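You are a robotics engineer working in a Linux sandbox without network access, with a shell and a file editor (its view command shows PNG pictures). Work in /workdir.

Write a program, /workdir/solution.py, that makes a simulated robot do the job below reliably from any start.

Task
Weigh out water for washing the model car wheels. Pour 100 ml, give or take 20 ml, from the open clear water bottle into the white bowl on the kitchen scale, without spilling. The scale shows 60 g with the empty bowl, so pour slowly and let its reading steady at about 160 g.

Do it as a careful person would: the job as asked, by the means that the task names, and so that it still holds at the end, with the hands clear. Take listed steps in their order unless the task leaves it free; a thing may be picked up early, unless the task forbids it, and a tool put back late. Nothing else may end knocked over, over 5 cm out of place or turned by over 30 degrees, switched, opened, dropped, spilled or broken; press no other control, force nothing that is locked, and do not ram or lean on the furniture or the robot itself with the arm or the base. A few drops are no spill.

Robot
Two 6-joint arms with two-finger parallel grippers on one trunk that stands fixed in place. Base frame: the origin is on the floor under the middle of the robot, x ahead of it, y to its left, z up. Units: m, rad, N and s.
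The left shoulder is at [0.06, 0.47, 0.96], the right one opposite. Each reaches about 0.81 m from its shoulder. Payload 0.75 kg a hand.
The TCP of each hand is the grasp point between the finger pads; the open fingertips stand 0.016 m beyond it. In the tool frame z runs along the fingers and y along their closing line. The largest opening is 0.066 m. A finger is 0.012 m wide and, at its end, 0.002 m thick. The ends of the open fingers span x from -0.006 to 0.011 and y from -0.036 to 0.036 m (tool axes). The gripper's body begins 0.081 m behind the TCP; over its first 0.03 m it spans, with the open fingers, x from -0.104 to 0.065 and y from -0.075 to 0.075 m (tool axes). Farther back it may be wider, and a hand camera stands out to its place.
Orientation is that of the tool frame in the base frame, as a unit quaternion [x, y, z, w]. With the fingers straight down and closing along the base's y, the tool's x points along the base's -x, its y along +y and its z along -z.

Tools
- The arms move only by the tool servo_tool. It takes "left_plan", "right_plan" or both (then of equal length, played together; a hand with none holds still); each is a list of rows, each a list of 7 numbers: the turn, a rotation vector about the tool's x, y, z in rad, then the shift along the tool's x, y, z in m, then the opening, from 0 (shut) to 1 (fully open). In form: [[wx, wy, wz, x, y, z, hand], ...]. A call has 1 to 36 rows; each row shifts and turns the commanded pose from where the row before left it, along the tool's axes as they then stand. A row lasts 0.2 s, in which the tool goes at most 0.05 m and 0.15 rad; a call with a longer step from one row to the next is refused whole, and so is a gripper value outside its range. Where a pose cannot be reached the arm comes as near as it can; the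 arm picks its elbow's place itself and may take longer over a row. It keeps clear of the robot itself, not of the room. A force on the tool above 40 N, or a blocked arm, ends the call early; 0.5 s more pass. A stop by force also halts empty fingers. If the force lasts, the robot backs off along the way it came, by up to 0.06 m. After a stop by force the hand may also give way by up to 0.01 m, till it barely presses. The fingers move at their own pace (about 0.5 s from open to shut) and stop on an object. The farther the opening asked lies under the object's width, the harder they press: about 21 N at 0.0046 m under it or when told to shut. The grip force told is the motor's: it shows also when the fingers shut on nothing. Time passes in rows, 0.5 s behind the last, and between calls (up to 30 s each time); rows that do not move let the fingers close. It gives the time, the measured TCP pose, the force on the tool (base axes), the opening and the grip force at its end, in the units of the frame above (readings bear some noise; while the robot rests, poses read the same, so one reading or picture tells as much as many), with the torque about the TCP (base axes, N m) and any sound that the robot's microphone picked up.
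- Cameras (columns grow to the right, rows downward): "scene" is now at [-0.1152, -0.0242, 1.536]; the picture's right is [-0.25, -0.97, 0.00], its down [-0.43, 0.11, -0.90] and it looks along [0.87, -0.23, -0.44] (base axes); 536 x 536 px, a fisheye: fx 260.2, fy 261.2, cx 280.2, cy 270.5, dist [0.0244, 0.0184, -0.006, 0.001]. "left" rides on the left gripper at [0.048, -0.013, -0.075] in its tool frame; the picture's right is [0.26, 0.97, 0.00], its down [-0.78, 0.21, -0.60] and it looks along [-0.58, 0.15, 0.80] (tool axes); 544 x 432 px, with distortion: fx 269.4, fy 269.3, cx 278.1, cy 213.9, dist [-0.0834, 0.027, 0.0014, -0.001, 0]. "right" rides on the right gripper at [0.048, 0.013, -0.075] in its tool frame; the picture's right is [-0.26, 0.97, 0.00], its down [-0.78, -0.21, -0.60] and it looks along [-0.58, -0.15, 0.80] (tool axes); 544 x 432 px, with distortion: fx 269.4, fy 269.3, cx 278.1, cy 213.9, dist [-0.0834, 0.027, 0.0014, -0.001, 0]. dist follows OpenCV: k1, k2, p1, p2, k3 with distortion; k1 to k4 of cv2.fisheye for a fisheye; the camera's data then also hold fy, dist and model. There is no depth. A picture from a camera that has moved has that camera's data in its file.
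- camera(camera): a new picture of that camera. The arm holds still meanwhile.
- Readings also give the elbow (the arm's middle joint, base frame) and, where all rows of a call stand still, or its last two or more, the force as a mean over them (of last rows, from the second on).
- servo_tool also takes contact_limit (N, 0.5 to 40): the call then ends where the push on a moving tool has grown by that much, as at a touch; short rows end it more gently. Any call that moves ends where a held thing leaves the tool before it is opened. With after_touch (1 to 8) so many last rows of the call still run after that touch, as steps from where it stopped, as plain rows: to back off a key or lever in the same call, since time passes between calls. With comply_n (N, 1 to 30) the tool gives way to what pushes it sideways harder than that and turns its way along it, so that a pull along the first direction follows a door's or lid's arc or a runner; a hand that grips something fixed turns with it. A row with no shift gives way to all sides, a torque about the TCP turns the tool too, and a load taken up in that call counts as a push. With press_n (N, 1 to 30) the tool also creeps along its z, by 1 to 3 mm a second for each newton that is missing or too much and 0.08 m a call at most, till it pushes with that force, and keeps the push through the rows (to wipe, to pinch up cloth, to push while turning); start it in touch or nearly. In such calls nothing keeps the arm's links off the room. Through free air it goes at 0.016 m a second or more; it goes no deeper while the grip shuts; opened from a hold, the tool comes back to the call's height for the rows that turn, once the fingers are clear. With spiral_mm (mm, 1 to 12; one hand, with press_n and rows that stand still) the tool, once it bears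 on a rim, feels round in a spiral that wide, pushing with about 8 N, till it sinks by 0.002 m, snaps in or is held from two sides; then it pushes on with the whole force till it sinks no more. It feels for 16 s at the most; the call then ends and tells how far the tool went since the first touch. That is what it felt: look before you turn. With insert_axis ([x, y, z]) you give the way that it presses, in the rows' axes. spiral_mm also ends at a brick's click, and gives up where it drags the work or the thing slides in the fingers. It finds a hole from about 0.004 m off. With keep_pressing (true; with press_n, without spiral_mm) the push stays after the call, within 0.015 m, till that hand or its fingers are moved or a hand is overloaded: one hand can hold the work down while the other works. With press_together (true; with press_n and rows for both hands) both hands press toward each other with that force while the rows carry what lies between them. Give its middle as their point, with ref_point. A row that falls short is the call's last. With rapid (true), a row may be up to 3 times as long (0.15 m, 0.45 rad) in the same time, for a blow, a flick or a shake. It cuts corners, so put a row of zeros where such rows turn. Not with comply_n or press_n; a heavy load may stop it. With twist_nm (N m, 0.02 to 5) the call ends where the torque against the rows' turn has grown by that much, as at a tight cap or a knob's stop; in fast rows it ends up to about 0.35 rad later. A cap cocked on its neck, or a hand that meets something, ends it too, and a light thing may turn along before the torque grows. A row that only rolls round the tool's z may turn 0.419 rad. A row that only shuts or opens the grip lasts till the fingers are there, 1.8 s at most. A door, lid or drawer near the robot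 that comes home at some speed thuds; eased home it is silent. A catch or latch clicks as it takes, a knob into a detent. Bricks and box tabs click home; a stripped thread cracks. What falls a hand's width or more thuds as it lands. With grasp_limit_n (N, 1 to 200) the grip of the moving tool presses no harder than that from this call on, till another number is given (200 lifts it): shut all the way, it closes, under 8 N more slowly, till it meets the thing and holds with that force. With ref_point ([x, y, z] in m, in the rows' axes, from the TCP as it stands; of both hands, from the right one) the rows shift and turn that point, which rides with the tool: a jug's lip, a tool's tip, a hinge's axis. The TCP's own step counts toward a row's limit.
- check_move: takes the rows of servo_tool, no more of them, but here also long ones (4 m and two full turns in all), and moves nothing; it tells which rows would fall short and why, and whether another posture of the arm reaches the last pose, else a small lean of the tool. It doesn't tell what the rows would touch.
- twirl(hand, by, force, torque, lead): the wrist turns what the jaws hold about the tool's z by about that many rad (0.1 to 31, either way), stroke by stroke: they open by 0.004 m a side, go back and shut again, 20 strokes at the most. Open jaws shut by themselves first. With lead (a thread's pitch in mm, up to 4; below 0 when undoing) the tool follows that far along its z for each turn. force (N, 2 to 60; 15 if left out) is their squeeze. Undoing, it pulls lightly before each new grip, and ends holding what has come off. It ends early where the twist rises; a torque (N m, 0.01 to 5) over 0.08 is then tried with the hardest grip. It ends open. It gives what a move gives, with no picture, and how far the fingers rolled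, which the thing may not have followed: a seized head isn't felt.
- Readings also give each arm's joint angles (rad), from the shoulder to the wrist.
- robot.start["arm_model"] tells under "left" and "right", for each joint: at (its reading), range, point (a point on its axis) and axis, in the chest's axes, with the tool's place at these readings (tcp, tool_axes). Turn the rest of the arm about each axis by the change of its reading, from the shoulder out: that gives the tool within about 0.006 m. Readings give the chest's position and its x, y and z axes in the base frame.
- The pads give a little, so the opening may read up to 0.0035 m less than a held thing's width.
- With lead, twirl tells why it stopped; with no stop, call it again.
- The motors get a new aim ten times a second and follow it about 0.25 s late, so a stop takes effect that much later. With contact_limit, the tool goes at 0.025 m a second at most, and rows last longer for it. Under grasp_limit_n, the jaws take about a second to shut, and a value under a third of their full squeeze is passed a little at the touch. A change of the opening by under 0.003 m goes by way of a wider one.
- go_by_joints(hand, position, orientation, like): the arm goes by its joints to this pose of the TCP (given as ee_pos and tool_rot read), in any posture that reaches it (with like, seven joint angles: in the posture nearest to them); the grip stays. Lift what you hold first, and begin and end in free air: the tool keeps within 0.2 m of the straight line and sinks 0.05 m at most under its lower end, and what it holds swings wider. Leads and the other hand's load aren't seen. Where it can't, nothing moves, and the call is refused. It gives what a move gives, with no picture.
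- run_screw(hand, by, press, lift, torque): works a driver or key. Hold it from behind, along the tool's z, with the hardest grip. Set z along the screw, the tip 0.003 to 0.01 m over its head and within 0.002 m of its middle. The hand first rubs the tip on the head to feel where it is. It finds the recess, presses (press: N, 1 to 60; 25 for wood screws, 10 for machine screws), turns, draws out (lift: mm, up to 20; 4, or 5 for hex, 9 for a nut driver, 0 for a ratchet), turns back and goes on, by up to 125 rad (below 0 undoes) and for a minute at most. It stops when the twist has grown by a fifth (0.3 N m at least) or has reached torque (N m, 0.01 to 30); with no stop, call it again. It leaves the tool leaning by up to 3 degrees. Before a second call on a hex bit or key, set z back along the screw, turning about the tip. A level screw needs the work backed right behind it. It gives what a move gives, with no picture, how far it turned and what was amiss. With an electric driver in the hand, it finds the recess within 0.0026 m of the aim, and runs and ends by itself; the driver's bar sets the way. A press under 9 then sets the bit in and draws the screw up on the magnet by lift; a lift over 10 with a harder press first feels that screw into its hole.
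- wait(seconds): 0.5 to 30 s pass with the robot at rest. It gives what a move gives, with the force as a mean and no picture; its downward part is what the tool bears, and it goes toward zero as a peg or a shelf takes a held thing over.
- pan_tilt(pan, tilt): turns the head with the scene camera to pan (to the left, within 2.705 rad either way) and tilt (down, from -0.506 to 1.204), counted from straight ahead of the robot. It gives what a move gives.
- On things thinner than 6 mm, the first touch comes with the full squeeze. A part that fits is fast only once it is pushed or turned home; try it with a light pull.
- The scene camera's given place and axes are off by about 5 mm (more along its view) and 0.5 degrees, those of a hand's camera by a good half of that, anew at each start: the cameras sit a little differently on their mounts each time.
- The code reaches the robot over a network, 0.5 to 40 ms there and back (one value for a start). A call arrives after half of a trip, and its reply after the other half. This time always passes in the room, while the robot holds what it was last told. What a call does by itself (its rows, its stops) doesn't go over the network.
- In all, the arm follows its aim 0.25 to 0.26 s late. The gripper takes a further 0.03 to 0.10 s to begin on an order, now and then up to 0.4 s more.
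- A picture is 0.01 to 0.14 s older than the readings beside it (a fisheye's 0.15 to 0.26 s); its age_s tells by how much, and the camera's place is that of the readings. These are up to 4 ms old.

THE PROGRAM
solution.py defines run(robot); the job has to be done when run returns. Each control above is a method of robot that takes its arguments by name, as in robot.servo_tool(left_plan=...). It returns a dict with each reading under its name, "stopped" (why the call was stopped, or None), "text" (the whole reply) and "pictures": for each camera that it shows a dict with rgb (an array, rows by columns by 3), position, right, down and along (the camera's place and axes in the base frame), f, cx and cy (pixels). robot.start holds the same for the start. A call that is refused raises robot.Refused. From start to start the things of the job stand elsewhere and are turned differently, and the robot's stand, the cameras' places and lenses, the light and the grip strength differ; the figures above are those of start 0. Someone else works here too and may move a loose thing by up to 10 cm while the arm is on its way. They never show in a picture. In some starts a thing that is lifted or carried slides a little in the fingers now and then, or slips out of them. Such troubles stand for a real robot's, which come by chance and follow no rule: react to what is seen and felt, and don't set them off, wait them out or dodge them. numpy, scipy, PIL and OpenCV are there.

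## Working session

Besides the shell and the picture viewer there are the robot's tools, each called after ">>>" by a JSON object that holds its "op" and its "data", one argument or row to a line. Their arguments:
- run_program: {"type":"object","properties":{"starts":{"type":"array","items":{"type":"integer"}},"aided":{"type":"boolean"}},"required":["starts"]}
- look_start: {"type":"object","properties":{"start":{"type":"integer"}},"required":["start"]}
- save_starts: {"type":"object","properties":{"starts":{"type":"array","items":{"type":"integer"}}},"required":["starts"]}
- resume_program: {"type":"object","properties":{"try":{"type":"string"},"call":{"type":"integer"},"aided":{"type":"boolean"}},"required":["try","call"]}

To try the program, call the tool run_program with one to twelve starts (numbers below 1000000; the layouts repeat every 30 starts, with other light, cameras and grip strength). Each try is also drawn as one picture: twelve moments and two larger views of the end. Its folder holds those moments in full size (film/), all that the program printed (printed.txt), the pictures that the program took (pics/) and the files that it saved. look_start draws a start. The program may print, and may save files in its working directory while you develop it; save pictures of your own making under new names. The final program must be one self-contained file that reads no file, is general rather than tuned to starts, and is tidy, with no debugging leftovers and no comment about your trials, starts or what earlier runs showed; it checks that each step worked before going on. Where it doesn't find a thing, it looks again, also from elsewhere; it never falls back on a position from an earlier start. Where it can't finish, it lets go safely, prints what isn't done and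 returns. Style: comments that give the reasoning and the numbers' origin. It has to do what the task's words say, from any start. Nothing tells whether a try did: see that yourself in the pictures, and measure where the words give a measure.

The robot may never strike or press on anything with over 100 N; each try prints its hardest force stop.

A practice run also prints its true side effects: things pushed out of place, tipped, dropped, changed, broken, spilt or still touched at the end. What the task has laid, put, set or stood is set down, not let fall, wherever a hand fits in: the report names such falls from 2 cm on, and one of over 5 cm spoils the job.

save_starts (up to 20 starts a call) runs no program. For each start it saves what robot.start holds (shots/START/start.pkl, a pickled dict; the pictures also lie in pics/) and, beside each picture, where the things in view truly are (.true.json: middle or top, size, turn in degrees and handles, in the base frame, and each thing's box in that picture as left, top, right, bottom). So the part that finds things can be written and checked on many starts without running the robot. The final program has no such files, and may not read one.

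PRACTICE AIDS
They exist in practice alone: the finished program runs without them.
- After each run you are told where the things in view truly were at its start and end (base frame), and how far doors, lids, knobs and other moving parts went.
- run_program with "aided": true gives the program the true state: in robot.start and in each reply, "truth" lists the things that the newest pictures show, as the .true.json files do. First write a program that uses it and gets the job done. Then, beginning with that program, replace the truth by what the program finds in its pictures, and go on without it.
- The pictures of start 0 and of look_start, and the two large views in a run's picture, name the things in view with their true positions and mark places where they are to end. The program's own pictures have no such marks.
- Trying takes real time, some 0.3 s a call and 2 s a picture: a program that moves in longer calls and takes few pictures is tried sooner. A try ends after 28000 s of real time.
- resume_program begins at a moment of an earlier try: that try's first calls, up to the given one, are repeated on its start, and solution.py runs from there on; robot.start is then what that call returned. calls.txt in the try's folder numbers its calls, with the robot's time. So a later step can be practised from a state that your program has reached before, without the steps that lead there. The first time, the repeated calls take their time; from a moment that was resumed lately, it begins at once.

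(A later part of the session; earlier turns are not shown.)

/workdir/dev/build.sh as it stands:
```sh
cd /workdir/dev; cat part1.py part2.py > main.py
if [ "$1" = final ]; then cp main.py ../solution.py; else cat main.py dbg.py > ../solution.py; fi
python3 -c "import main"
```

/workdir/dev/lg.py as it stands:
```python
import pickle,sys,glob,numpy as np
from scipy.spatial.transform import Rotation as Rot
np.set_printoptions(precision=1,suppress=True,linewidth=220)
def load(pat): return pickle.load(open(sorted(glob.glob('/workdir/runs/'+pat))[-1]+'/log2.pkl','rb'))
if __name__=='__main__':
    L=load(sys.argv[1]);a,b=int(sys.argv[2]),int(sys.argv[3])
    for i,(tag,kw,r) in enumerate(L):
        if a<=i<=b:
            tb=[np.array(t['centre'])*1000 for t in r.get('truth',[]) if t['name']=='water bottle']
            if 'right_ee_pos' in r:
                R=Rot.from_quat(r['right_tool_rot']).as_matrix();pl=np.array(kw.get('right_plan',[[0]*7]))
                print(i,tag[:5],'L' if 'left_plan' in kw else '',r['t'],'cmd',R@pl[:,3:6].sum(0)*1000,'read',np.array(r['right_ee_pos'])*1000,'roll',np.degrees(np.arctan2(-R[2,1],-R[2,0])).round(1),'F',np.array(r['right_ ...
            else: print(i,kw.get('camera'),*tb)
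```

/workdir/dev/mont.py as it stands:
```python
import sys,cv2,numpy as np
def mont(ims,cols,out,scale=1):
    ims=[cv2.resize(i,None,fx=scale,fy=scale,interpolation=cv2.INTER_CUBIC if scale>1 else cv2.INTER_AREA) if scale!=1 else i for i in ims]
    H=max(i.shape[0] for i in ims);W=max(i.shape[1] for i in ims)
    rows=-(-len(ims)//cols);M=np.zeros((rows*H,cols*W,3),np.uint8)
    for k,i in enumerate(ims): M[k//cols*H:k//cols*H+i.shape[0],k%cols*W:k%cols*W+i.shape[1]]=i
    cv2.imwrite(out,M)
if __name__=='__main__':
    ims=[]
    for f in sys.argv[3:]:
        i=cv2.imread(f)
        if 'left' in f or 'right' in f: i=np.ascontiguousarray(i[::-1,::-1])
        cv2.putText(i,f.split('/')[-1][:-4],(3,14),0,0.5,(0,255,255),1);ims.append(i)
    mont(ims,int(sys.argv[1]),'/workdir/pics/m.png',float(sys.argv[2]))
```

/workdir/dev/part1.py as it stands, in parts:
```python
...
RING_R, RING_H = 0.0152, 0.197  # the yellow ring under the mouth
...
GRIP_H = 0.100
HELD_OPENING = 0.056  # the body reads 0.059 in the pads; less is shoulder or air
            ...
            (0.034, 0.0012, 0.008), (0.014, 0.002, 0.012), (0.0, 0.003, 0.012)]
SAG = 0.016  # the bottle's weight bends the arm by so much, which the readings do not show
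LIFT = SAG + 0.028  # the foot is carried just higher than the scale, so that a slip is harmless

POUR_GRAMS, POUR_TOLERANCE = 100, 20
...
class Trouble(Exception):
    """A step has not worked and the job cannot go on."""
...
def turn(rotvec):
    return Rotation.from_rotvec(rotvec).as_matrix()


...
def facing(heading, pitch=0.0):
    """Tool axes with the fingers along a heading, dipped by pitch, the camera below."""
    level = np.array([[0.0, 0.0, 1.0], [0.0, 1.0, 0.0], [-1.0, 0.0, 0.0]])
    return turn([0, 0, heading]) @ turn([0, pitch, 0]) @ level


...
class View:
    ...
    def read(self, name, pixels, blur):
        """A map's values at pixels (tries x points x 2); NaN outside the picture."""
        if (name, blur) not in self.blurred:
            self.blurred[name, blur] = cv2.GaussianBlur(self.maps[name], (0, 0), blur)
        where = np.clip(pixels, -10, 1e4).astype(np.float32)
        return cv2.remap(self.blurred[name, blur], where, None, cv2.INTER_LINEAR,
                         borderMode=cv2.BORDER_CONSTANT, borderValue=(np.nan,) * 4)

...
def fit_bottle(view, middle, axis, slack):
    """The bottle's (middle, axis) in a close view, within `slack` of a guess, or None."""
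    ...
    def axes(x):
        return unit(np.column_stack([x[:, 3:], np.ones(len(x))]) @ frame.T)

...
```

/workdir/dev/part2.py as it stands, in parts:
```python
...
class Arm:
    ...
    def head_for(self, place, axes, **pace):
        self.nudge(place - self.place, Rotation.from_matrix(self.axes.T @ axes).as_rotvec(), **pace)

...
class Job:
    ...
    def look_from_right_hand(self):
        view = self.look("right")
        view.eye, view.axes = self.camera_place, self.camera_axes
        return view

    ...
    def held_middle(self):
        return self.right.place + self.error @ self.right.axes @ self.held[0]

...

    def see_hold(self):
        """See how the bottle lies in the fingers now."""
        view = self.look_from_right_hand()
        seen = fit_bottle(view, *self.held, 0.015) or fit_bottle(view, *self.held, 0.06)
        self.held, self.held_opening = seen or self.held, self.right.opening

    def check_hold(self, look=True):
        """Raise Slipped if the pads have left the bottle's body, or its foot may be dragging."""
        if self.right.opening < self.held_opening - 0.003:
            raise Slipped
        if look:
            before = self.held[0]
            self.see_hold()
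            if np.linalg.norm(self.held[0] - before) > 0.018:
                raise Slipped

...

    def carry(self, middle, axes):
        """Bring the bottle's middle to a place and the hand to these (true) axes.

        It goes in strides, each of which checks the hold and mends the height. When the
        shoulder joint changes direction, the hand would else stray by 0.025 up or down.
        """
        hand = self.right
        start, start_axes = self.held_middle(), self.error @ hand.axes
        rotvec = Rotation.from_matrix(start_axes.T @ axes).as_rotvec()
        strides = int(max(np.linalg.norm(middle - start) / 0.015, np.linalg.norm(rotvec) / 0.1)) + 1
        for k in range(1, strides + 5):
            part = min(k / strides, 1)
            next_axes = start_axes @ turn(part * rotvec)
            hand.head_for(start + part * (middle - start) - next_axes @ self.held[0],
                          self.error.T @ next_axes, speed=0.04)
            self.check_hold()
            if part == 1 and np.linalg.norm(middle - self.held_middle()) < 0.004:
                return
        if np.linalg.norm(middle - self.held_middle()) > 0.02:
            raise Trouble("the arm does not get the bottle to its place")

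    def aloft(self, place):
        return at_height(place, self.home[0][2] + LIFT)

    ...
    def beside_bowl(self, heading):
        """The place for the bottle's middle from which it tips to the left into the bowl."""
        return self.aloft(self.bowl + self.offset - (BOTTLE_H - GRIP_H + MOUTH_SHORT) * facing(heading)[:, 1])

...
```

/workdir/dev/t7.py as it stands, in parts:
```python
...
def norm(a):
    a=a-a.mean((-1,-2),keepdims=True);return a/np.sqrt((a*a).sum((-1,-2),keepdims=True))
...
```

>>> {"op": "run_program", "data": {
  "starts": [0],
  "aided": true
}}

```text
start 0: the program crashed; ended at 65 s after 64 calls; force stops 2, the hardest at 40 N; side effects: none; picture: runs/009_start0/film.png
truly, at the start (base frame, m): water bottle middle [0.638, -0.106, 0.906], turned 52.0 degrees; wash bowl middle [0.619, 0.082, 0.849], turned -135.0 degrees; kitchen scale tare button middle [0.585, -0.03, 0.819], slid to -0.0 (shut 0.0, open 0.002); kitchen scale middle [0.607, 0.069, 0.809], turned -45.0 degrees
truly, at the end (base frame, m): water bottle middle [0.647, -0.1, 0.908], turned 52.0 degrees; wash bowl middle [0.619, 0.082, 0.849], turned -135.0 degrees; kitchen scale tare button middle [0.585, -0.03, 0.819], slid to -0.0 (shut 0.0, open 0.002); soldering station heat dial middle [0.826, -0.079, 0.887], turned to 0.0 degrees (shut 0.0, open 270.0); soldering iron cord middle [0.77, -0.175, 0.808]; kitchen scale middle [0.607, 0.069, 0.809], turned -45.0 degrees; soldering station middle [0.861, -0.086, 0.84], turned -45.0 degrees; soldering iron middle [0.903, -0.122, 0.834], turned -45.0 degrees; soldering station cord middle [0.864, 0.104, 0.827]; soldering station plug middle [0.882, 0.161, 0.94], turned -45.0 degrees
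truly, parts that move: kitchen scale tare button slides from 0 (shut) to 2 (open) mm: -0 at the start, -0 to -0 on the way, -0 at the end; soldering station heat dial turns from 0 (shut) to 270 (open) degrees: 0 at the start, 0 to 0 on the way, 0 at the end
. -99. 908.]
    62 fit [ 3.9  0.  -1. ] -> None true [646. -99. 908.]
    62 fit [ 3.9  0.  -1. ] -> None true [646. -99. 908.]
STOPPED 63 servo_tool stopped in row 3 (right hand): the force on the tool passed its limit at 40 N (the readings are from after the stop); the commanded pose is now the measured one
    64 fit [ 3.9  0.  -1. ] -> None true [ 647. -100.  908.]
    64 fit [ 3.9  0.  -1. ] -> None true [ 647. -100.  908.]
 64 t= 64.7 carry Trouble('the arm does not get the bottle to its place')
 64 t= 64.7 put_back Trouble('the arm does not get the bottle to its place')
 64 t= 64.7 let_go Trouble('the arm does not get the bottle to its place')
Traceback (most recent call last):
  File "solution.py", line 899, in do
    self.bring_to_bowl()
    ~~~~~~~~~~~~~~~~~~^^
  File "solution.py", line 783, in bring_to_bowl
    self.carry(self.beside_bowl(self.pour_heading), facing(self.pour_heading))
    ~~~~~~~~~~^^^^^^^^^^^^^^^^^^^^^^^^^^^^^^^^^^^^^^^^^^^^^^^^^^^^^^^^^^^^^^^^
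  File "solution.py", line 942, in g
    out = f(self, *a, **k); return out
  File "solution.py", line 763, in carry
    self.check_hold()
    ~~~~~~~~~~~~~~~^^
  File "solution.py", line 698, in check_hold
    raise Slipped
<run_path>.Slipped

During handling of the above exception, another exception occurred:

Traceback (most recent call last):
  File "solution.py", line 976, in run
    try: _run(_Proxy(robot))
         ~~~~^^^^^^^^^^^^^^^
  File "solution.py", line 913, in run
    Job(robot).do()
    ~~~~~~~~~~~~~^^
  File "solution.py", line 903, in do
    self.let_go()
    ~~~~~~~~~~~^^
  File "solution.py", line 942, in g
    out = f(self, *a, **k); return out
  File "solution.py", line 879, in let_go
    return self.put_back()
           ~~~~~~~~~~~~~^^
  File "solution.py", line 942, in g
    out = f(self, *a, **k); return out
  File "solution.py", line 860, in put_back
    self.carry(self.aloft(stand), turn_onto(axes @ self.held[1], UP) @ axes)
    ~~~~~~~~~~^^^^^^^^^^^^^^^^^^^^^^^^^^^^^^^^^^^^^^^^^^^^^^^^^^^^^^^^^^^^^^
  File "solution.py", line 942, in g
    out = f(self, *a, **k); return out
  File "solution.py", line 767, in carry
    raise Trouble("the arm does not get the bottle to its place")
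<run_path>.Trouble: the arm does not get the bottle to its place
```

```bash
cd /workdir/dev; head -30 ../runs/009_start0/printed.txt; python3 lg.py '009*' 28 70; python3 mont.py 3 0.8 $(ls ../runs/009_start0/pics/0{34,36,38,40,42,44,46,48,50}_right.png 2>/dev/null)
```

```text
  6 t=  8.0 get_ready [-0.4  2.8 -2.7]
  7 t=  8.0 find_things [ 638.  -105.2  900. ] true [ 638. -106.  906.] bowl [617.7  83.  879. ]
 21 t= 21.7 approach True heading 32.0 err [ 0.6  0.4 -0.7] offset [-3.1  3.9 -7.3] true [ 638. -106.  906.]
    23 fit [0. 0. 0.] -> (array([-4.4, -0.5,  0.3]), array([0.4, 0.9])) true [ 638. -106.  907.]
 30 t= 29.0 steady_grams 60
    34 fit [-4.3 -0.4  0.2] -> (array([-0.8, -0. , -0.8]), array([ 0.2, -2.4])) true [ 637. -108.  915.]
    36 fit [-0.8 -0.  -0.8] -> (array([ 3.8,  0. , -1. ]), array([ 0.1, -3.4])) true [ 638. -106.  943.]
 38 t= 34.9 carry [ 3.9  0.  -1. ] [ 0.2 -3.3] open 0.0593 mid [ 638.8 -106.   949. ] true [ 637. -105.  950.] F [  7.8   4.8 -13.5]
 39 t= 36.9 carry Slipped()
    40 fit [ 3.9  0.  -1. ] -> None true [650. -90. 907.]
    40 fit [ 3.9  0.  -1. ] -> None true [650. -90. 907.]
    42 fit [ 3.9  0.  -1. ] -> None true [649. -89. 907.]
    42 fit [ 3.9  0.  -1. ] -> None true [649. -89. 907.]
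    44 fit [ 3.9  0.  -1. ] -> None true [650. -88. 907.]
    44 fit [ 3.9  0.  -1. ] -> None true [650. -88. 907.]
    46 fit [ 3.9  0.  -1. ] -> None true [651. -88. 907.]
    46 fit [ 3.9  0.  -1. ] -> None true [651. -88. 907.]
    48 fit [ 3.9  0.  -1. ] -> None true [650. -88. 907.]
    48 fit [ 3.9  0.  -1. ] -> None true [650. -88. 907.]
    50 fit [ 3.9  0.  -1. ] -> None true [650. -88. 907.]
    50 fit [ 3.9  0.  -1. ] -> None true [650. -88. 907.]
STOPPED 51 servo_tool stopped in row 3 (right hand): the force on the tool passed its limit at 40 N (the readings are from after the stop); the commanded pose is now the measured one
    52 fit [ 3.9  0.  -1. ] -> None true [649. -88. 907.]
    52 fit [ 3.9  0.  -1. ] -> None true [649. -88. 907.]
 52 t= 50.8 carry [ 3.9  0.  -1. ] [ 0.2 -3.3] open 0.0435 mid [645.4 -93.1 969.3] true [649. -88. 907.] F [3.2 1.4 0.6]
    54 fit [ 3.9  0.  -1. ] -> None true [647. -89. 907.]
    54 fit [ 3.9  0.  -1. ] -> None true [647. -89. 907.]
    56 fit [ 3.9  0.  -1. ] -> None true [644. -94. 908.]
    56 fit [ 3.9  0.  -1. ] -> None true [644. -94. 908.]
    58 fit [ 3.9  0.  -1. ] -> None true [644. -96. 908.]
28 left [ 639. -106.  907.]
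29 wait  29.0 cmd [0. 0. 0.] read [ 637.  -102.9  894.7] roll 0.5 F [-8.4 -5.4  5.2] 0.0593 20.2 [ 639. -106.  907.] 
30 left [ 639. -106.  907.]
31 servo  29.9 cmd [ 0.2  0.1 14.7] read [ 637.4 -102.8  894.9] roll 0.4 F [13.1  9.3 -8.2] 0.0593 20.7 [ 639. -106.  907.] 
32 right [ 639. -106.  907.]
33 servo  31.7 cmd [ 0.5  0.2 29.3] read [ 636.7 -105.1  906.2] roll 0.2 F [ 16.    9.2 -15.1] 0.0593 20.6 [ 637. -108.  915.] 
34 right [ 637. -108.  915.]
35 servo  33.8 cmd [ 0.8  2.5 36.1] read [ 637.3 -103.   939.5] roll 1.0 F [ 14.4   7.2 -14.2] 0.0592 21.2 [ 638. -106.  943.] 
36 right [ 638. -106.  943.]
37 servo  34.9 cmd [1.  0.2 7.5] read [ 636.6 -101.6  945.6] roll 0.3 F [  7.8   4.8 -13.5] 0.0593 20.7 [ 637. -105.  950.] 
38 right [ 637. -105.  950.]
39 servo  36.9 cmd [ 6.8 12.8  0.6] read [643.4 -90.5 966.2] roll 0.4 F [-2.4 -2.8 -0.2] 0.0437 21.3 [650. -90. 907.] 
40 right [650. -90. 907.]
41 servo  39.1 cmd [ 0.1  0.  -9.6] read [643.2 -90.2 967.1] roll 0.5 F [-12.1  -7.    3.9] 0.0428 19.4 [649. -89. 907.] 
42 right [649. -89. 907.]
43 servo  41.4 cmd [  0.8  -0.  -20.1] read [644.8 -88.9 966.7] roll 0.8 F [-11.   -8.4  10.6] 0.0427 19.6 [650. -88. 907.] 
44 right [650. -88. 907.]
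45 servo  43.7 cmd [ -1.2  -1.5 -19.7] read [645.1 -88.9 966.7] roll 0.7 F [ 0.9  0.1 15.1] 0.0431 19.4 [651. -88. 907.] 
46 right [651. -88. 907.]
47 servo  46.0 cmd [ -1.5  -1.5 -19.7] read [644.9 -88.9 966.6] roll 0.7 F [ 8.6  5.2 17. ] 0.0431 19.8 [650. -88. 907.] 
48 right [650. -88. 907.]
49 servo  48.4 cmd [ -1.3  -1.4 -19.6] read [644.3 -88.6 966.1] roll 0.3 F [14.3  9.9 24.2] 0.0431 19.2 [650. -88. 907.] 
50 right [650. -88. 907.]
51 servo  50.8 cmd [ -0.9  -1.5 -19.2] read [643.  -88.9 965.9] roll -0.6 F [3.2 1.4 0.6] 0.0435 19.8 [649. -88. 907.] stopped in row 3 (right hand): the force on the tool passed its limit at 40 N (the readings are from after the stop); the commanded pose is now the measured one
52 right [649. -88. 907.]
53 servo  52.9 cmd [-2.5 -7.1 -9.4] read [640.3 -90.7 966.7] roll -0.3 F [12.2 10.7  0.2] 0.0436 19.3 [647. -89. 907.] 
54 right [647. -89. 907.]
55 servo  55.3 cmd [ -2.5 -12.5 -19.6] read [636.4 -98.3 968.2] roll 0.0 F [ 9.7 10.5  7.8] 0.0429 18.6 [644. -94. 908.] 
56 right [644. -94. 908.]
57 servo  57.6 cmd [  1.7  -4.3 -21.3] read [ 637.5 -100.4  968.4] roll -0.2 F [ 0.2  5.6 18.8] 0.0423 18.1 [644. -96. 908.] 
58 right [644. -96. 908.]
59 servo  60.0 cmd [  0.7  -2.3 -21.5] read [ 639.5 -103.7  968. ] roll 0.0 F [-1.2  4.5 24.6] 0.0427 19.1 [646. -99. 908.] 
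60 right [646. -99. 908.]
61 servo  62.1 cmd [ -1.1   0.8 -21.1] read [ 639.6 -103.9  967.7] roll 0.8 F [-5.   2.9 34.3] 0.0427 18.6 [646. -99. 908.] 
62 right [646. -99. 908.]
63 servo  64.7 cmd [ -1.2   1.2 -20.8] read [ 640.4 -105.4  967.3] roll 0.9 F [-0.5 -0.7 -0.8] 0.0434 19.8 [ 647. -100.  908.] stopped in row 3 (right hand): the force on the tool passed its limit at 40 N (the readings are from after the stop); the commanded pose is now the measured one
64 right [ 647. -100.  908.]
```

View /workdir/pics/m.png

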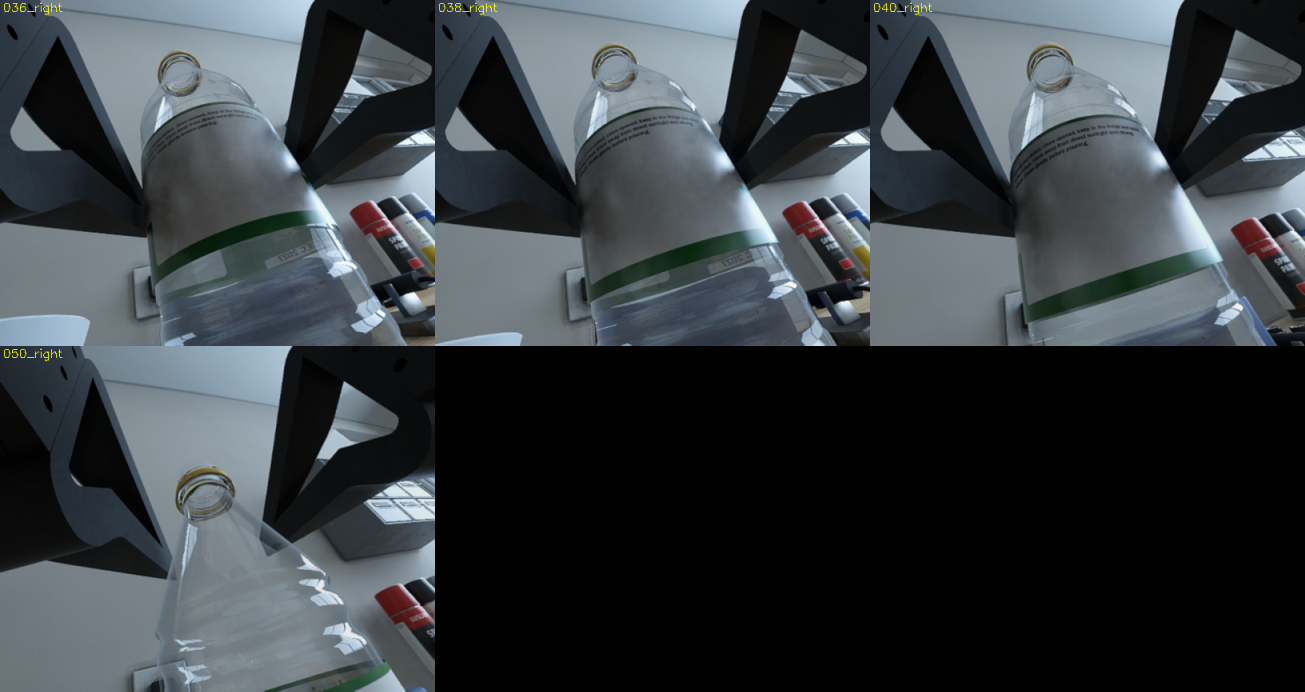

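```bash
cd /workdir/dev; grep -n "shut\|op=\|,0)" ../runs/006_start0/solution.py | head; python3 - <<'E'
s=open('part1.py').read()
s=s.replace("""SAG = 0.016  # the bottle's weight bends the arm by so much, which the readings do not show
LIFT = SAG + 0.028  # the foot is carried just higher than the scale, so that a slip is harmless
""","""SAG = 0.008  # the bottle's weight bends the arm by so much, which the readings do not show
LIFT = SAG + 0.027  # the foot is carried just higher than the scale, so that a slip is harmless
""")
open('part1.py','w').write(s)
s=open('part2.py').read()
old=s[s.index("    def see_hold(self):"):s.index("    def check_hold(")]
new='''    def see_hold(self):
        """See how the bottle lies in the fingers now."""
        self.held_opening = self.right.opening
        if self.held_opening < HELD_OPENING:
            # The label is out of view, but the opening tells how far up the shoulder the
            # pads are: it starts 0.043 above them and narrows by 1 mm in every 1.9.
            slide = min(0.043 + 1.9 * (0.0595 - self.held_opening), RING_H - GRIP_H)
            self.held = -slide * self.held[1], self.held[1]
            return
        view = self.look_from_right_hand()
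        self.held = fit_bottle(view, *self.held, 0.015) or fit_bottle(view, *self.held, 0.045) or self.held

'''
s=s.replace(old,new)
old=s[s.index("    def carry(self"):s.index("    def aloft(")]
new='''    def carry(self, middle, axes):
        """Bring the bottle's middle to a place and the hand to these (true) axes.

        It goes in strides, each of which checks the hold and mends the height. When the
        shoulder joint changes direction, the hand would else stray by 0.025 up or down.
        """
        hand = self.right
        start, start_axes = self.held_middle(), self.error @ hand.axes
        rotvec = Rotation.from_matrix(start_axes.T @ axes).as_rotvec()
        strides = int(max(np.linalg.norm(middle - start) / 0.02, np.linalg.norm(rotvec) / 0.12)) + 1
        lag = np.zeros(3)
        for k in range(1, strides + 5):
            part = min(k / strides, 1)
            next_axes = start_axes @ turn(part * rotvec)
            place = start + part * (middle - start) - next_axes @ self.held[0]
            hand.head_for(place, self.error.T @ next_axes, speed=0.05)
            self.check_hold()
            lag += place - hand.place
            # The joints' play explains a lag of 0.035; beyond that, something is in the way.
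            if np.linalg.norm(lag) > 0.055 or (part == 1 and np.linalg.norm(middle - self.held_middle()) < 0.004):
                break

'''
s=s.replace(old,new)
s=s.replace('''        self.carry(self.beside_bowl(self.pour_heading), facing(self.pour_heading))
''','''        place = self.beside_bowl(self.pour_heading)
        self.carry(place, facing(self.pour_heading))
        if np.linalg.norm(place - self.held_middle()) > 0.015:
            raise Trouble("the arm does not get the bottle to the bowl")
''')
open('part2.py','w').write(s)
E
sh build.sh
```

```text
16:    def go(h,p,R,op=1.0,v=0.03,wv=0.1):
40:    r=rec(robot.servo_tool(right_plan=[[0,0,0,0,0,0,0]]*2),'shut');print(r['text']);print(r['truth'])
```

>>> {"op": "run_program", "data": {
  "starts": [0,201,202,203],
  "aided": true
}}

```text
start 0: the program ran to its end; ended at 126 s after 190 calls; force stops 0; side effects: none; picture: runs/010_start0/film.png
truly, at the start (base frame, m): water bottle middle [0.638, -0.106, 0.906], turned 52.0 degrees; wash bowl middle [0.619, 0.082, 0.849], turned -135.0 degrees; kitchen scale tare button middle [0.585, -0.03, 0.819], slid to -0.0 (shut 0.0, open 0.002); kitchen scale middle [0.607, 0.069, 0.809], turned -45.0 degrees
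truly, at the end (base frame, m): water bottle middle [0.639, -0.108, 0.906], turned 47.0 degrees; wash bowl middle [0.619, 0.082, 0.849], turned -135.0 degrees; kitchen scale tare button middle [0.585, -0.03, 0.819], slid to -0.0 (shut 0.0, open 0.002); kitchen scale middle [0.607, 0.069, 0.809], turned -45.0 degrees; soldering iron cord middle [0.77, -0.175, 0.808]
truly, parts that move: kitchen scale tare button slides from 0 (shut) to 2 (open) mm: -0 at the start, -0 to -0 on the way, -0 at the end; soldering station heat dial turns from 0 (shut) to 270 (open) degrees: 0 at the start, 0 to 0 on the way, 0 at the end
[-0.4  2.8 -2.7]
  7 t=  8.0 find_things [ 637.9 -105.3  900. ] true [ 638. -106.  906.] bowl [617.7  83.  879. ]
 27 t= 25.4 approach True heading 32.0 err [ 0.7  0.4 -0.7] offset [-3.2  3.3 -7.2] true [ 638. -106.  906.]
 36 t= 32.6 steady_grams 60
 44 t= 38.1 carry [ 1.8 -0.2 -1.7] [ 0.3 -2.6] open 0.0592 mid [ 637.3 -105.3  938.5] true [ 635. -104.  939.] F [ -0.1   1.  -11.3]
    48 fit [ 4.5 -0.1 -2. ] -> (array([15.6,  0.1, -2.8]), array([ 0.2, -3.3])) true [652. -73. 933.]
 52 t= 44.2 carry [15.5  0.1 -2.8] [ 0.1 -3.3] open 0.0592 mid [669.7 -41.8 940.8] true [668. -42. 941.] F [-20.3 -15.7   2.1]
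 55 t= 45.8 steady_grams 60
 58 t= 49.6 mouth_miss 54.0 None true miss [-2.7  0.7 -6.1]
 59 t= 49.6 mouth_miss 54.0 None true miss [-2.7  0.7 -6.1]
 67 t= 53.6 mouth_miss 66.0 None true miss [-2.4  0.6 -5.6]
 75 t= 56.9 mouth_miss 78.0 [ 13.5 -10.7 -10.2] true miss [-2.6  0.5 -5.8]
 83 t= 60.4 mouth_miss 81.0 [11.3 -9.3 -9.4] true miss [-2.8  0.2 -6.7]
 91 t= 63.6 mouth_miss 84.0 [ 13.7 -10.3 -10.9] true miss [-2.9  0.5 -6.1]
 99 t= 66.8 mouth_miss 87.0 [ 14.2 -10.5 -12. ] true miss [-2.9  0.7 -6.1]
107 t= 70.0 mouth_miss 87.0 [ 13.5 -10.1 -12. ] true miss [-3.2  0.7 -6.2]
115 t= 73.3 mouth_miss 88.0 [ 12.3  -9.  -10.8] true miss [-2.2  0.7 -5.9]
123 t= 76.5 mouth_miss 88.0 [ 9.6 -7.7 -9.7] true miss [-2.9  0.5 -5.9]
131 t= 79.7 mouth_miss 89.0 [ 6.6 -6.1 -8.5] true miss [-2.9  0.5 -6.6]
139 t= 82.8 mouth_miss 89.0 [ 7.3 -6.6 -8.5] true miss [-3.   0.3 -6.4]
147 t= 86.1 mouth_miss 90.0 [ 7.9 -6.5 -9. ] true miss [-2.8  0.9 -5.9]
151 t= 89.7 pour_up_to -0.3:60 -0.3:60 -0.0:60 0.0:60 53.9:60 57.0:60 59.9:60 63.2:60 66.1:60 69.4:60 72.2:60 75.2:60 78.1:60 79.1:60 79.7:60 80.2:60 81.1:60 81.9:60 82.5:60 83.1:60 84.0:60 84.7:60 85.4:60 86.0:62 86.7:69 86.9:80 86.9:86 86.9:91 86.9:96 87.0:99 87.0:102 87.0:104 88.0:106 88.0:111 88.2:116 88.2:120 88.2:123 88.7:126 89.0:132 89.0:137 89.0:141 89.0:144 89.0:147 89.0:148 89.0:150 89.0:150 89.5:151 89.8:152 90.1:156 90.1:161
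154 t= 91.3 steady_grams 159
167 t=102.2 carry [15.5  0.1 -2.8] [ 0.1 -3.3] open 0.0591 mid [670.3 -37.9 937.3] true [669. -38. 937.] F [ 16.1  11.6 -10.6]
175 t=108.1 carry [15.5  0.1 -2.8] [ 0.2 -3.3] open 0.0591 mid [ 639.6 -105.4  942.9] true [ 638. -104.  944.] F [ 17.5  11.2 -10.8]
179 t=111.6 carry [15.5  0.1 -2.8] [ 0.2 -3.3] open 0.0591 mid [ 640.  -109.4  905.7] true [ 639. -108.  907.] F [-13.2  -9.2   5.9]
182 t=117.8 put_back [ 639. -108.  906.]
188 t=123.1 steady_grams 159
scale 159

start 201: the program ran to its end; ended at 164 s after 212 calls; force stops 0; side effects: none; picture: runs/010_start201/film.png
truly, at the start (base frame, m): water bottle middle [0.666, -0.082, 0.906], turned -29.0 degrees; wash bowl middle [0.549, 0.011, 0.849], turned -135.0 degrees; kitchen scale tare button middle [0.514, -0.101, 0.819], slid to -0.0 (shut 0.0, open 0.002); kitchen scale middle [0.536, -0.001, 0.809], turned -45.0 degrees
truly, at the end (base frame, m): water bottle middle [0.671, -0.077, 0.906], turned -20.0 degrees; wash bowl middle [0.549, 0.011, 0.849], turned -135.0 degrees; kitchen scale tare button middle [0.514, -0.101, 0.819], slid to -0.0 (shut 0.0, open 0.002); soldering iron cord middle [0.702, -0.243, 0.808]; soldering station heat dial middle [0.759, -0.147, 0.887], turned to 0.0 degrees (shut 0.0, open 270.0); kitchen scale middle [0.536, -0.001, 0.809], turned -45.0 degrees; lid middle [0.813, -0.389, 0.806], turned -135.0 degrees; soldering station middle [0.794, -0.155, 0.84], turned -46.0 degrees; soldering iron middle [0.834, -0.192, 0.834], turned -46.0 degrees
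truly, parts that move: kitchen scale tare button slides from 0 (shut) to 2 (open) mm: -0 at the start, -0 to -0 on the way, -0 at the end; soldering station heat dial turns from 0 (shut) to 270 (open) degrees: 0 at the start, 0 to 0 on the way, 0 at the end; top sideboard drawer slides from 0 (shut) to 308 (open) mm: 0 at the start, 0 to 0 on the way, 0 at the end
5. -86. 939.]
 81 t= 83.2 carry [-3.4 -0.1  1.2] [0.  1.6] open 0.0583 mid [ 602.9 -113.   955.2] true [608. -98. 943.] F [ 17.5  12.4 -13. ]
 84 t= 84.8 steady_grams 60
    86 fit [-3.4 -0.1  1.2] -> (array([-7.4, -1.1,  6.4]), array([ 0.6, -0.4])) true [604. -92. 941.]
 87 t= 88.8 mouth_miss 55.0 None true miss [  0.2   9.1 -21.3]
 88 t= 88.8 mouth_miss 55.0 None true miss [  0.2   9.1 -20.3]
 96 t= 92.8 mouth_miss 67.0 None true miss [  0.6   8.  -19.8]
104 t= 96.3 mouth_miss 78.0 [ 33.4  -6.9 -26.7] true miss [  1.    8.1 -18.8]
112 t= 99.7 mouth_miss 81.0 [ 33.3  -6.5 -26.3] true miss [  0.8   8.  -19.1]
120 t=103.0 mouth_miss 84.0 [ 31.1  -5.2 -25.4] true miss [  0.8   7.5 -18.7]
128 t=106.4 mouth_miss 87.0 [ 30.5  -4.6 -25.2] true miss [  1.1   7.6 -18.6]
136 t=109.8 mouth_miss 87.0 [ 29.7  -4.6 -25.3] true miss [  1.1   7.6 -18.6]
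144 t=113.1 mouth_miss 88.0 [ 30.7  -4.8 -25.1] true miss [  1.2   7.5 -18.5]
152 t=116.5 mouth_miss 89.0 [ 32.   -5.4 -25.6] true miss [  0.5   7.8 -18.4]
160 t=119.8 mouth_miss 90.0 [ 31.4  -5.1 -25.5] true miss [  1.    7.5 -17.9]
168 t=123.1 mouth_miss 90.0 [ 30.4  -4.6 -25.1] true miss [  1.1   7.6 -18.4]
176 t=126.5 mouth_miss 91.0 [ 27.5  -3.3 -23.9] true miss [  1.    7.8 -17.7]
178 t=129.3 pour_up_to -0.1:60 -0.1:60 -0.1:60 -0.2:60 54.5:60 57.5:60 60.5:60 63.7:60 66.6:60 69.3:60 72.4:60 75.7:60 78.5:60 79.0:60 79.8:60 80.5:60 81.4:60 82.3:60 83.0:60 83.8:60 84.0:60 85.1:60 85.9:60 86.3:60 87.1:66 87.3:78 87.3:84 87.3:88 87.3:92 87.4:95 88.1:99 88.4:103 88.4:108 88.4:114 88.4:117 88.4:120 88.8:122 89.0:126 89.8:130 89.8:136 89.8:141 89.8:145 89.8:148 89.8:151 89.8:152 89.8:153 89.8:154 90.4:155 90.5:159
181 t=131.1 steady_grams 157
    184 fit [-7.4 -1.1  6.4] -> (array([-3.3, -0.1,  1.1]), array([0. , 1.7])) true [ 607. -100.  956.]
188 t=138.8 carry [-3.3 -0.1  1.1] [0.  1.6] open 0.0581 mid [ 601.3 -113.4  952. ] true [606. -98. 940.] F [-12.3 -10.3   5.5]
    196 fit [-3.3  0.1  1. ] -> None true [658. -80. 942.]
    196 fit [-3.3  0.1  1. ] -> None true [658. -80. 942.]
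    198 fit [-3.3  0.1  1. ] -> None true [669. -76. 946.]
    198 fit [-3.3  0.1  1. ] -> None true [669. -76. 946.]
198 t=146.9 carry [-3.3  0.1  1. ] [0.1 1.7] open 0.0581 mid [664.6 -95.1 954.3] true [669. -76. 946.] F [-22.9  -9.3   5.1]
202 t=150.4 carry [-3.3  0.1  1. ] [-0.1  1.6] open 0.0581 mid [667.1 -97.5 918.9] true [671. -79. 911.] F [-11.   -4.2   5.7]
205 t=155.7 put_back [671. -77. 906.]
210 t=160.7 steady_grams 157
scale 157

start 202: the program ran to its end; ended at 121 s after 180 calls; force stops 0; side effects: none; picture: runs/010_start202/film.png
truly, at the start (base frame, m): water bottle middle [0.623, -0.169, 0.906], turned -78.0 degrees; wash bowl middle [0.584, 0.047, 0.849], turned -135.0 degrees; kitchen scale middle [0.571, 0.034, 0.809], turned -45.0 degrees
truly, at the end (base frame, m): water bottle middle [0.624, -0.173, 0.906], turned -78.0 degrees; wash bowl middle [0.584, 0.047, 0.849], turned -135.0 degrees; kitchen scale tare button middle [0.549, -0.066, 0.819], slid to -0.0 (shut 0.0, open 0.002); soldering iron cord middle [0.735, -0.21, 0.808]; kitchen scale middle [0.571, 0.034, 0.809], turned -45.0 degrees; soldering station heat dial middle [0.791, -0.115, 0.887], turned to 0.0 degrees (shut 0.0, open 270.0)
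truly, parts that move: soldering station heat dial turns from 0 (shut) to 270 (open) degrees: 0 at the start, 0 to 0 on the way, 0 at the end; top sideboard drawer slides from 0 (shut) to 308 (open) mm: 0 at the start, 0 to 0 on the way, 0 at the end; kitchen scale tare button slides from 0 (shut) to 2 (open) mm: -0 at the start, -0 to -0 on the way, -0 at the end
0.203, 0.804] [1.059, -0.171, 0.804]
MOVED 31 white-spoked wheel [1.059, -0.171, 0.804] [1.056, -0.231, 0.804]
 36 t= 32.8 steady_grams 60
 42 t= 37.1 carry [-0.5 -0.2  0.9] [-1.6 -1.5] open 0.0588 mid [ 619.  -145.4  936.7] true [ 624. -171.  940.] F [  8.3   4.2 -12.1]
 50 t= 43.2 carry [-0.4 -0.2  0.8] [-1.6 -1.4] open 0.0588 mid [626.1 -72.7 938.9] true [ 633. -102.  948.] F [-13.7 -10.8   3.7]
 53 t= 44.9 steady_grams 60
 56 t= 48.7 mouth_miss 54.0 None true miss [  9.6 -21.9   2.6]
 57 t= 48.7 mouth_miss 54.0 None true miss [  9.6 -21.9   2.6]
 65 t= 53.2 mouth_miss 66.0 None true miss [  9.9 -22.1   2.1]
 73 t= 56.6 mouth_miss 78.0 [ 37.7 -31.4  -9.6] true miss [ 10.2 -21.8   1.8]
 81 t= 60.0 mouth_miss 81.0 [ 32.8 -28.8  -6.1] true miss [ 10.4 -22.    2.6]
 89 t= 63.3 mouth_miss 84.0 [ 33.4 -28.8  -7.5] true miss [ 10.5 -21.8   2.3]
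 97 t= 66.6 mouth_miss 87.0 [ 36.6 -30.7  -9.8] true miss [  9.5 -22.    2.2]
105 t= 69.9 mouth_miss 87.0 [ 34.4 -29.6  -8.7] true miss [ 10.4 -22.2   2.1]
113 t= 73.3 mouth_miss 87.0 [ 34.8 -29.6  -9.1] true miss [ 10.4 -22.2   2.4]
121 t= 76.6 mouth_miss 88.0 [ 34.8 -29.2  -8.8] true miss [ 10.3 -22.2   2.7]
129 t= 80.0 mouth_miss 89.0 [ 35.2 -29.1  -9.3] true miss [ 10.2 -22.    2.1]
137 t= 83.4 mouth_miss 89.0 [ 34.7 -28.8  -9.1] true miss [  9.3 -21.9   2.4]
145 t= 86.7 mouth_miss 90.0 [ 34.3 -28.6  -9.1] true miss [  9.5 -22.1   2.8]
151 t= 91.3 pour_up_to 0.9:60 0.9:60 0.2:60 0.2:60 54.2:60 57.0:60 60.2:60 63.3:60 66.4:60 69.4:60 72.1:60 75.3:60 78.5:60 79.0:60 80.0:60 80.5:60 81.3:60 81.6:60 82.6:60 83.0:60 84.0:60 84.4:60 85.5:60 86.0:64 86.9:74 86.9:84 86.9:90 86.9:95 86.9:99 86.9:102 86.9:105 87.0:107 87.5:109 88.2:113 88.2:120 88.2:124 88.2:127 88.8:131 88.9:136 88.9:140 88.9:143 88.9:147 88.9:149 88.9:152 88.9:154 88.9:155 88.9:155 89.5:150 89.7:152 90.5:155 90.5:161
154 t= 92.9 steady_grams 166
159 t= 98.8 carry [-0.4 -0.2  0.7] [-1.6 -1.4] open 0.0586 mid [627.3 -70.6 936.1] true [ 634. -100.  945.] F [ 3.7  1.9 -2.6]
167 t=105.2 carry [-0.5 -0.3  0.8] [-1.5 -1.5] open 0.0586 mid [ 619.  -143.6  938.4] true [ 624. -169.  941.] F [ 15.7  10.1 -11.2]
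MOVED 169 white-spoked wheel [1.056, -0.231, 0.804] [1.027, -0.203, 0.804]
MOVED 170 white-spoked wheel [1.027, -0.203, 0.804] [1.056, -0.231, 0.804]
171 t=108.6 carry [-0.5 -0.2  0.8] [-1.6 -1.4] open 0.0586 mid [ 619.1 -146.7  903.8] true [ 624. -172.  907.] F [-12.4  -6.4   7.9]
174 t=114.0 put_back [ 624. -173.  906.]
178 t=117.2 steady_grams 166
scale 166

start 203: the program ran to its end; ended at 117 s after 173 calls; force stops 0; side effects: none; picture: runs/010_start203/film.png
truly, at the start (base frame, m): water bottle middle [0.644, -0.107, 0.906], turned 151.0 degrees; wash bowl middle [0.584, 0.047, 0.849], turned -135.0 degrees; kitchen scale tare button middle [0.549, -0.066, 0.819], slid to -0.0 (shut 0.0, open 0.002); kitchen scale middle [0.571, 0.034, 0.809], turned -45.0 degrees
truly, at the end (base frame, m): water bottle middle [0.649, -0.103, 0.906], turned 165.0 degrees; wash bowl middle [0.584, 0.047, 0.849], turned -135.0 degrees; kitchen scale tare button middle [0.549, -0.066, 0.819], slid to -0.0 (shut 0.0, open 0.002); soldering iron cord middle [0.735, -0.21, 0.808]; kitchen scale middle [0.571, 0.034, 0.809], turned -45.0 degrees; soldering station heat dial middle [0.791, -0.114, 0.887], turned to 0.0 degrees (shut 0.0, open 270.0)
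truly, parts that move: kitchen scale tare button slides from 0 (shut) to 2 (open) mm: -0 at the start, -0 to -0 on the way, -0 at the end; soldering station heat dial turns from 0 (shut) to 270 (open) degrees: 0 at the start, 0 to 0 on the way, 0 at the end
5]
  7 t=  8.0 find_things [662.1 -94.3 900. ] true [ 644. -107.  906.] bowl [599.1  63.  879. ]
    10 fit [ 17.3  -0.7 179.9] -> (array([ 15.7, -21.8, 154.2]), array([-2.3, -1.5])) true [ 644. -107.  906.]
MOVED 20 white-spoked wheel [1.027, -0.203, 0.804] [1.056, -0.231, 0.804]
 23 t= 22.9 approach True heading 32.0 err [-2.9 -1.2  2.3] offset [-10.6 -32.4  -2.4] true [ 648. -105.  907.]
 32 t= 30.3 steady_grams 60
 38 t= 35.0 carry [-3.3  0.4  1.9] [-0.2 -1.6] open 0.0584 mid [662.8 -85.2 936.6] true [ 648. -104.  939.] F [ 16.4  11.1 -13.3]
 50 t= 42.8 carry [-3.3  0.3  1.9] [-0.2 -1.6] open 0.0583 mid [647.7 -62.9 941.5] true [633. -82. 945.] F [-7.1 -4.6  3.6]
 53 t= 44.4 steady_grams 60
 56 t= 48.2 mouth_miss 54.0 [ 24.4 -20.   -6.6] true miss [ 1.7 -3.3 -1.4]
 57 t= 48.2 mouth_miss 54.0 [ 23.5 -19.5  -6.4] true miss [ 1.7 -3.3 -1.4]
 65 t= 52.5 mouth_miss 67.0 [ 22.8 -17.8  -7.5] true miss [ 1.2 -4.1 -2. ]
 73 t= 56.0 mouth_miss 79.0 [ 18.8 -14.6  -8. ] true miss [ 1.9 -4.3 -1. ]
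 81 t= 59.2 mouth_miss 81.0 [ 20.9 -15.4  -9.5] true miss [ 1.  -3.4 -1.8]
 89 t= 62.6 mouth_miss 84.0 [ 21.1 -15.6 -10.7] true miss [ 1.6 -3.4 -1.2]
 97 t= 65.8 mouth_miss 87.0 [ 20.4 -14.8 -10.6] true miss [ 1.7 -4.  -1. ]
105 t= 69.0 mouth_miss 87.0 [ 18.  -13.6  -9.4] true miss [ 1.9 -4.2 -1.5]
113 t= 72.3 mouth_miss 88.0 [ 19.6 -14.5 -10.5] true miss [ 1.9 -4.2 -0.8]
121 t= 75.6 mouth_miss 88.0 [ 19.8 -14.5 -10.4] true miss [ 1.7 -4.3 -1.6]
129 t= 78.8 mouth_miss 90.0 [ 20.1 -14.8 -11.4] true miss [ 1.7 -4.3 -1.2]
137 t= 82.0 mouth_miss 90.0 [ 18.4 -13.9 -10.4] true miss [ 0.8 -4.3 -0.9]
141 t= 85.7 pour_up_to 0.5:60 0.5:60 0.2:60 0.2:60 54.3:60 57.3:60 60.8:60 63.3:60 66.5:60 69.4:60 72.6:60 75.8:60 78.8:60 79.1:60 80.1:60 80.8:60 81.4:60 82.1:60 82.9:60 83.6:60 84.3:60 85.1:60 85.9:60 86.8:64 86.8:75 86.8:81 86.9:86 86.9:90 86.9:93 87.1:96 87.6:100 88.1:104 88.1:109 88.1:114 88.1:118 88.1:121 88.4:123 88.7:127 89.1:131 89.7:135 89.6:141 89.7:146 89.7:149 89.7:153 89.7:156 89.7:159
144 t= 87.4 steady_grams 155
149 t= 93.1 carry [-3.3  0.3  1.9] [-0.2 -1.6] open 0.0584 mid [648.4 -64.5 935.8] true [634. -83. 940.] F [ 8.   6.3 -5.6]
157 t= 98.8 carry [-0.4  0.2  0.6] [-0.1 -3. ] open 0.0585 mid [665.  -87.5 939.1] true [ 650. -107.  941.] F [  1.2  -0.2 -12.4]
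163 t=103.7 carry [-0.3  0.3  0.5] [-0.1 -2.9] open 0.0585 mid [664.2 -84.  904.1] true [ 649. -103.  907.] F [-16.4 -10.2   5.4]
166 t=109.2 put_back [ 649. -103.  906.]
171 t=113.8 steady_grams 155
scale 155
```

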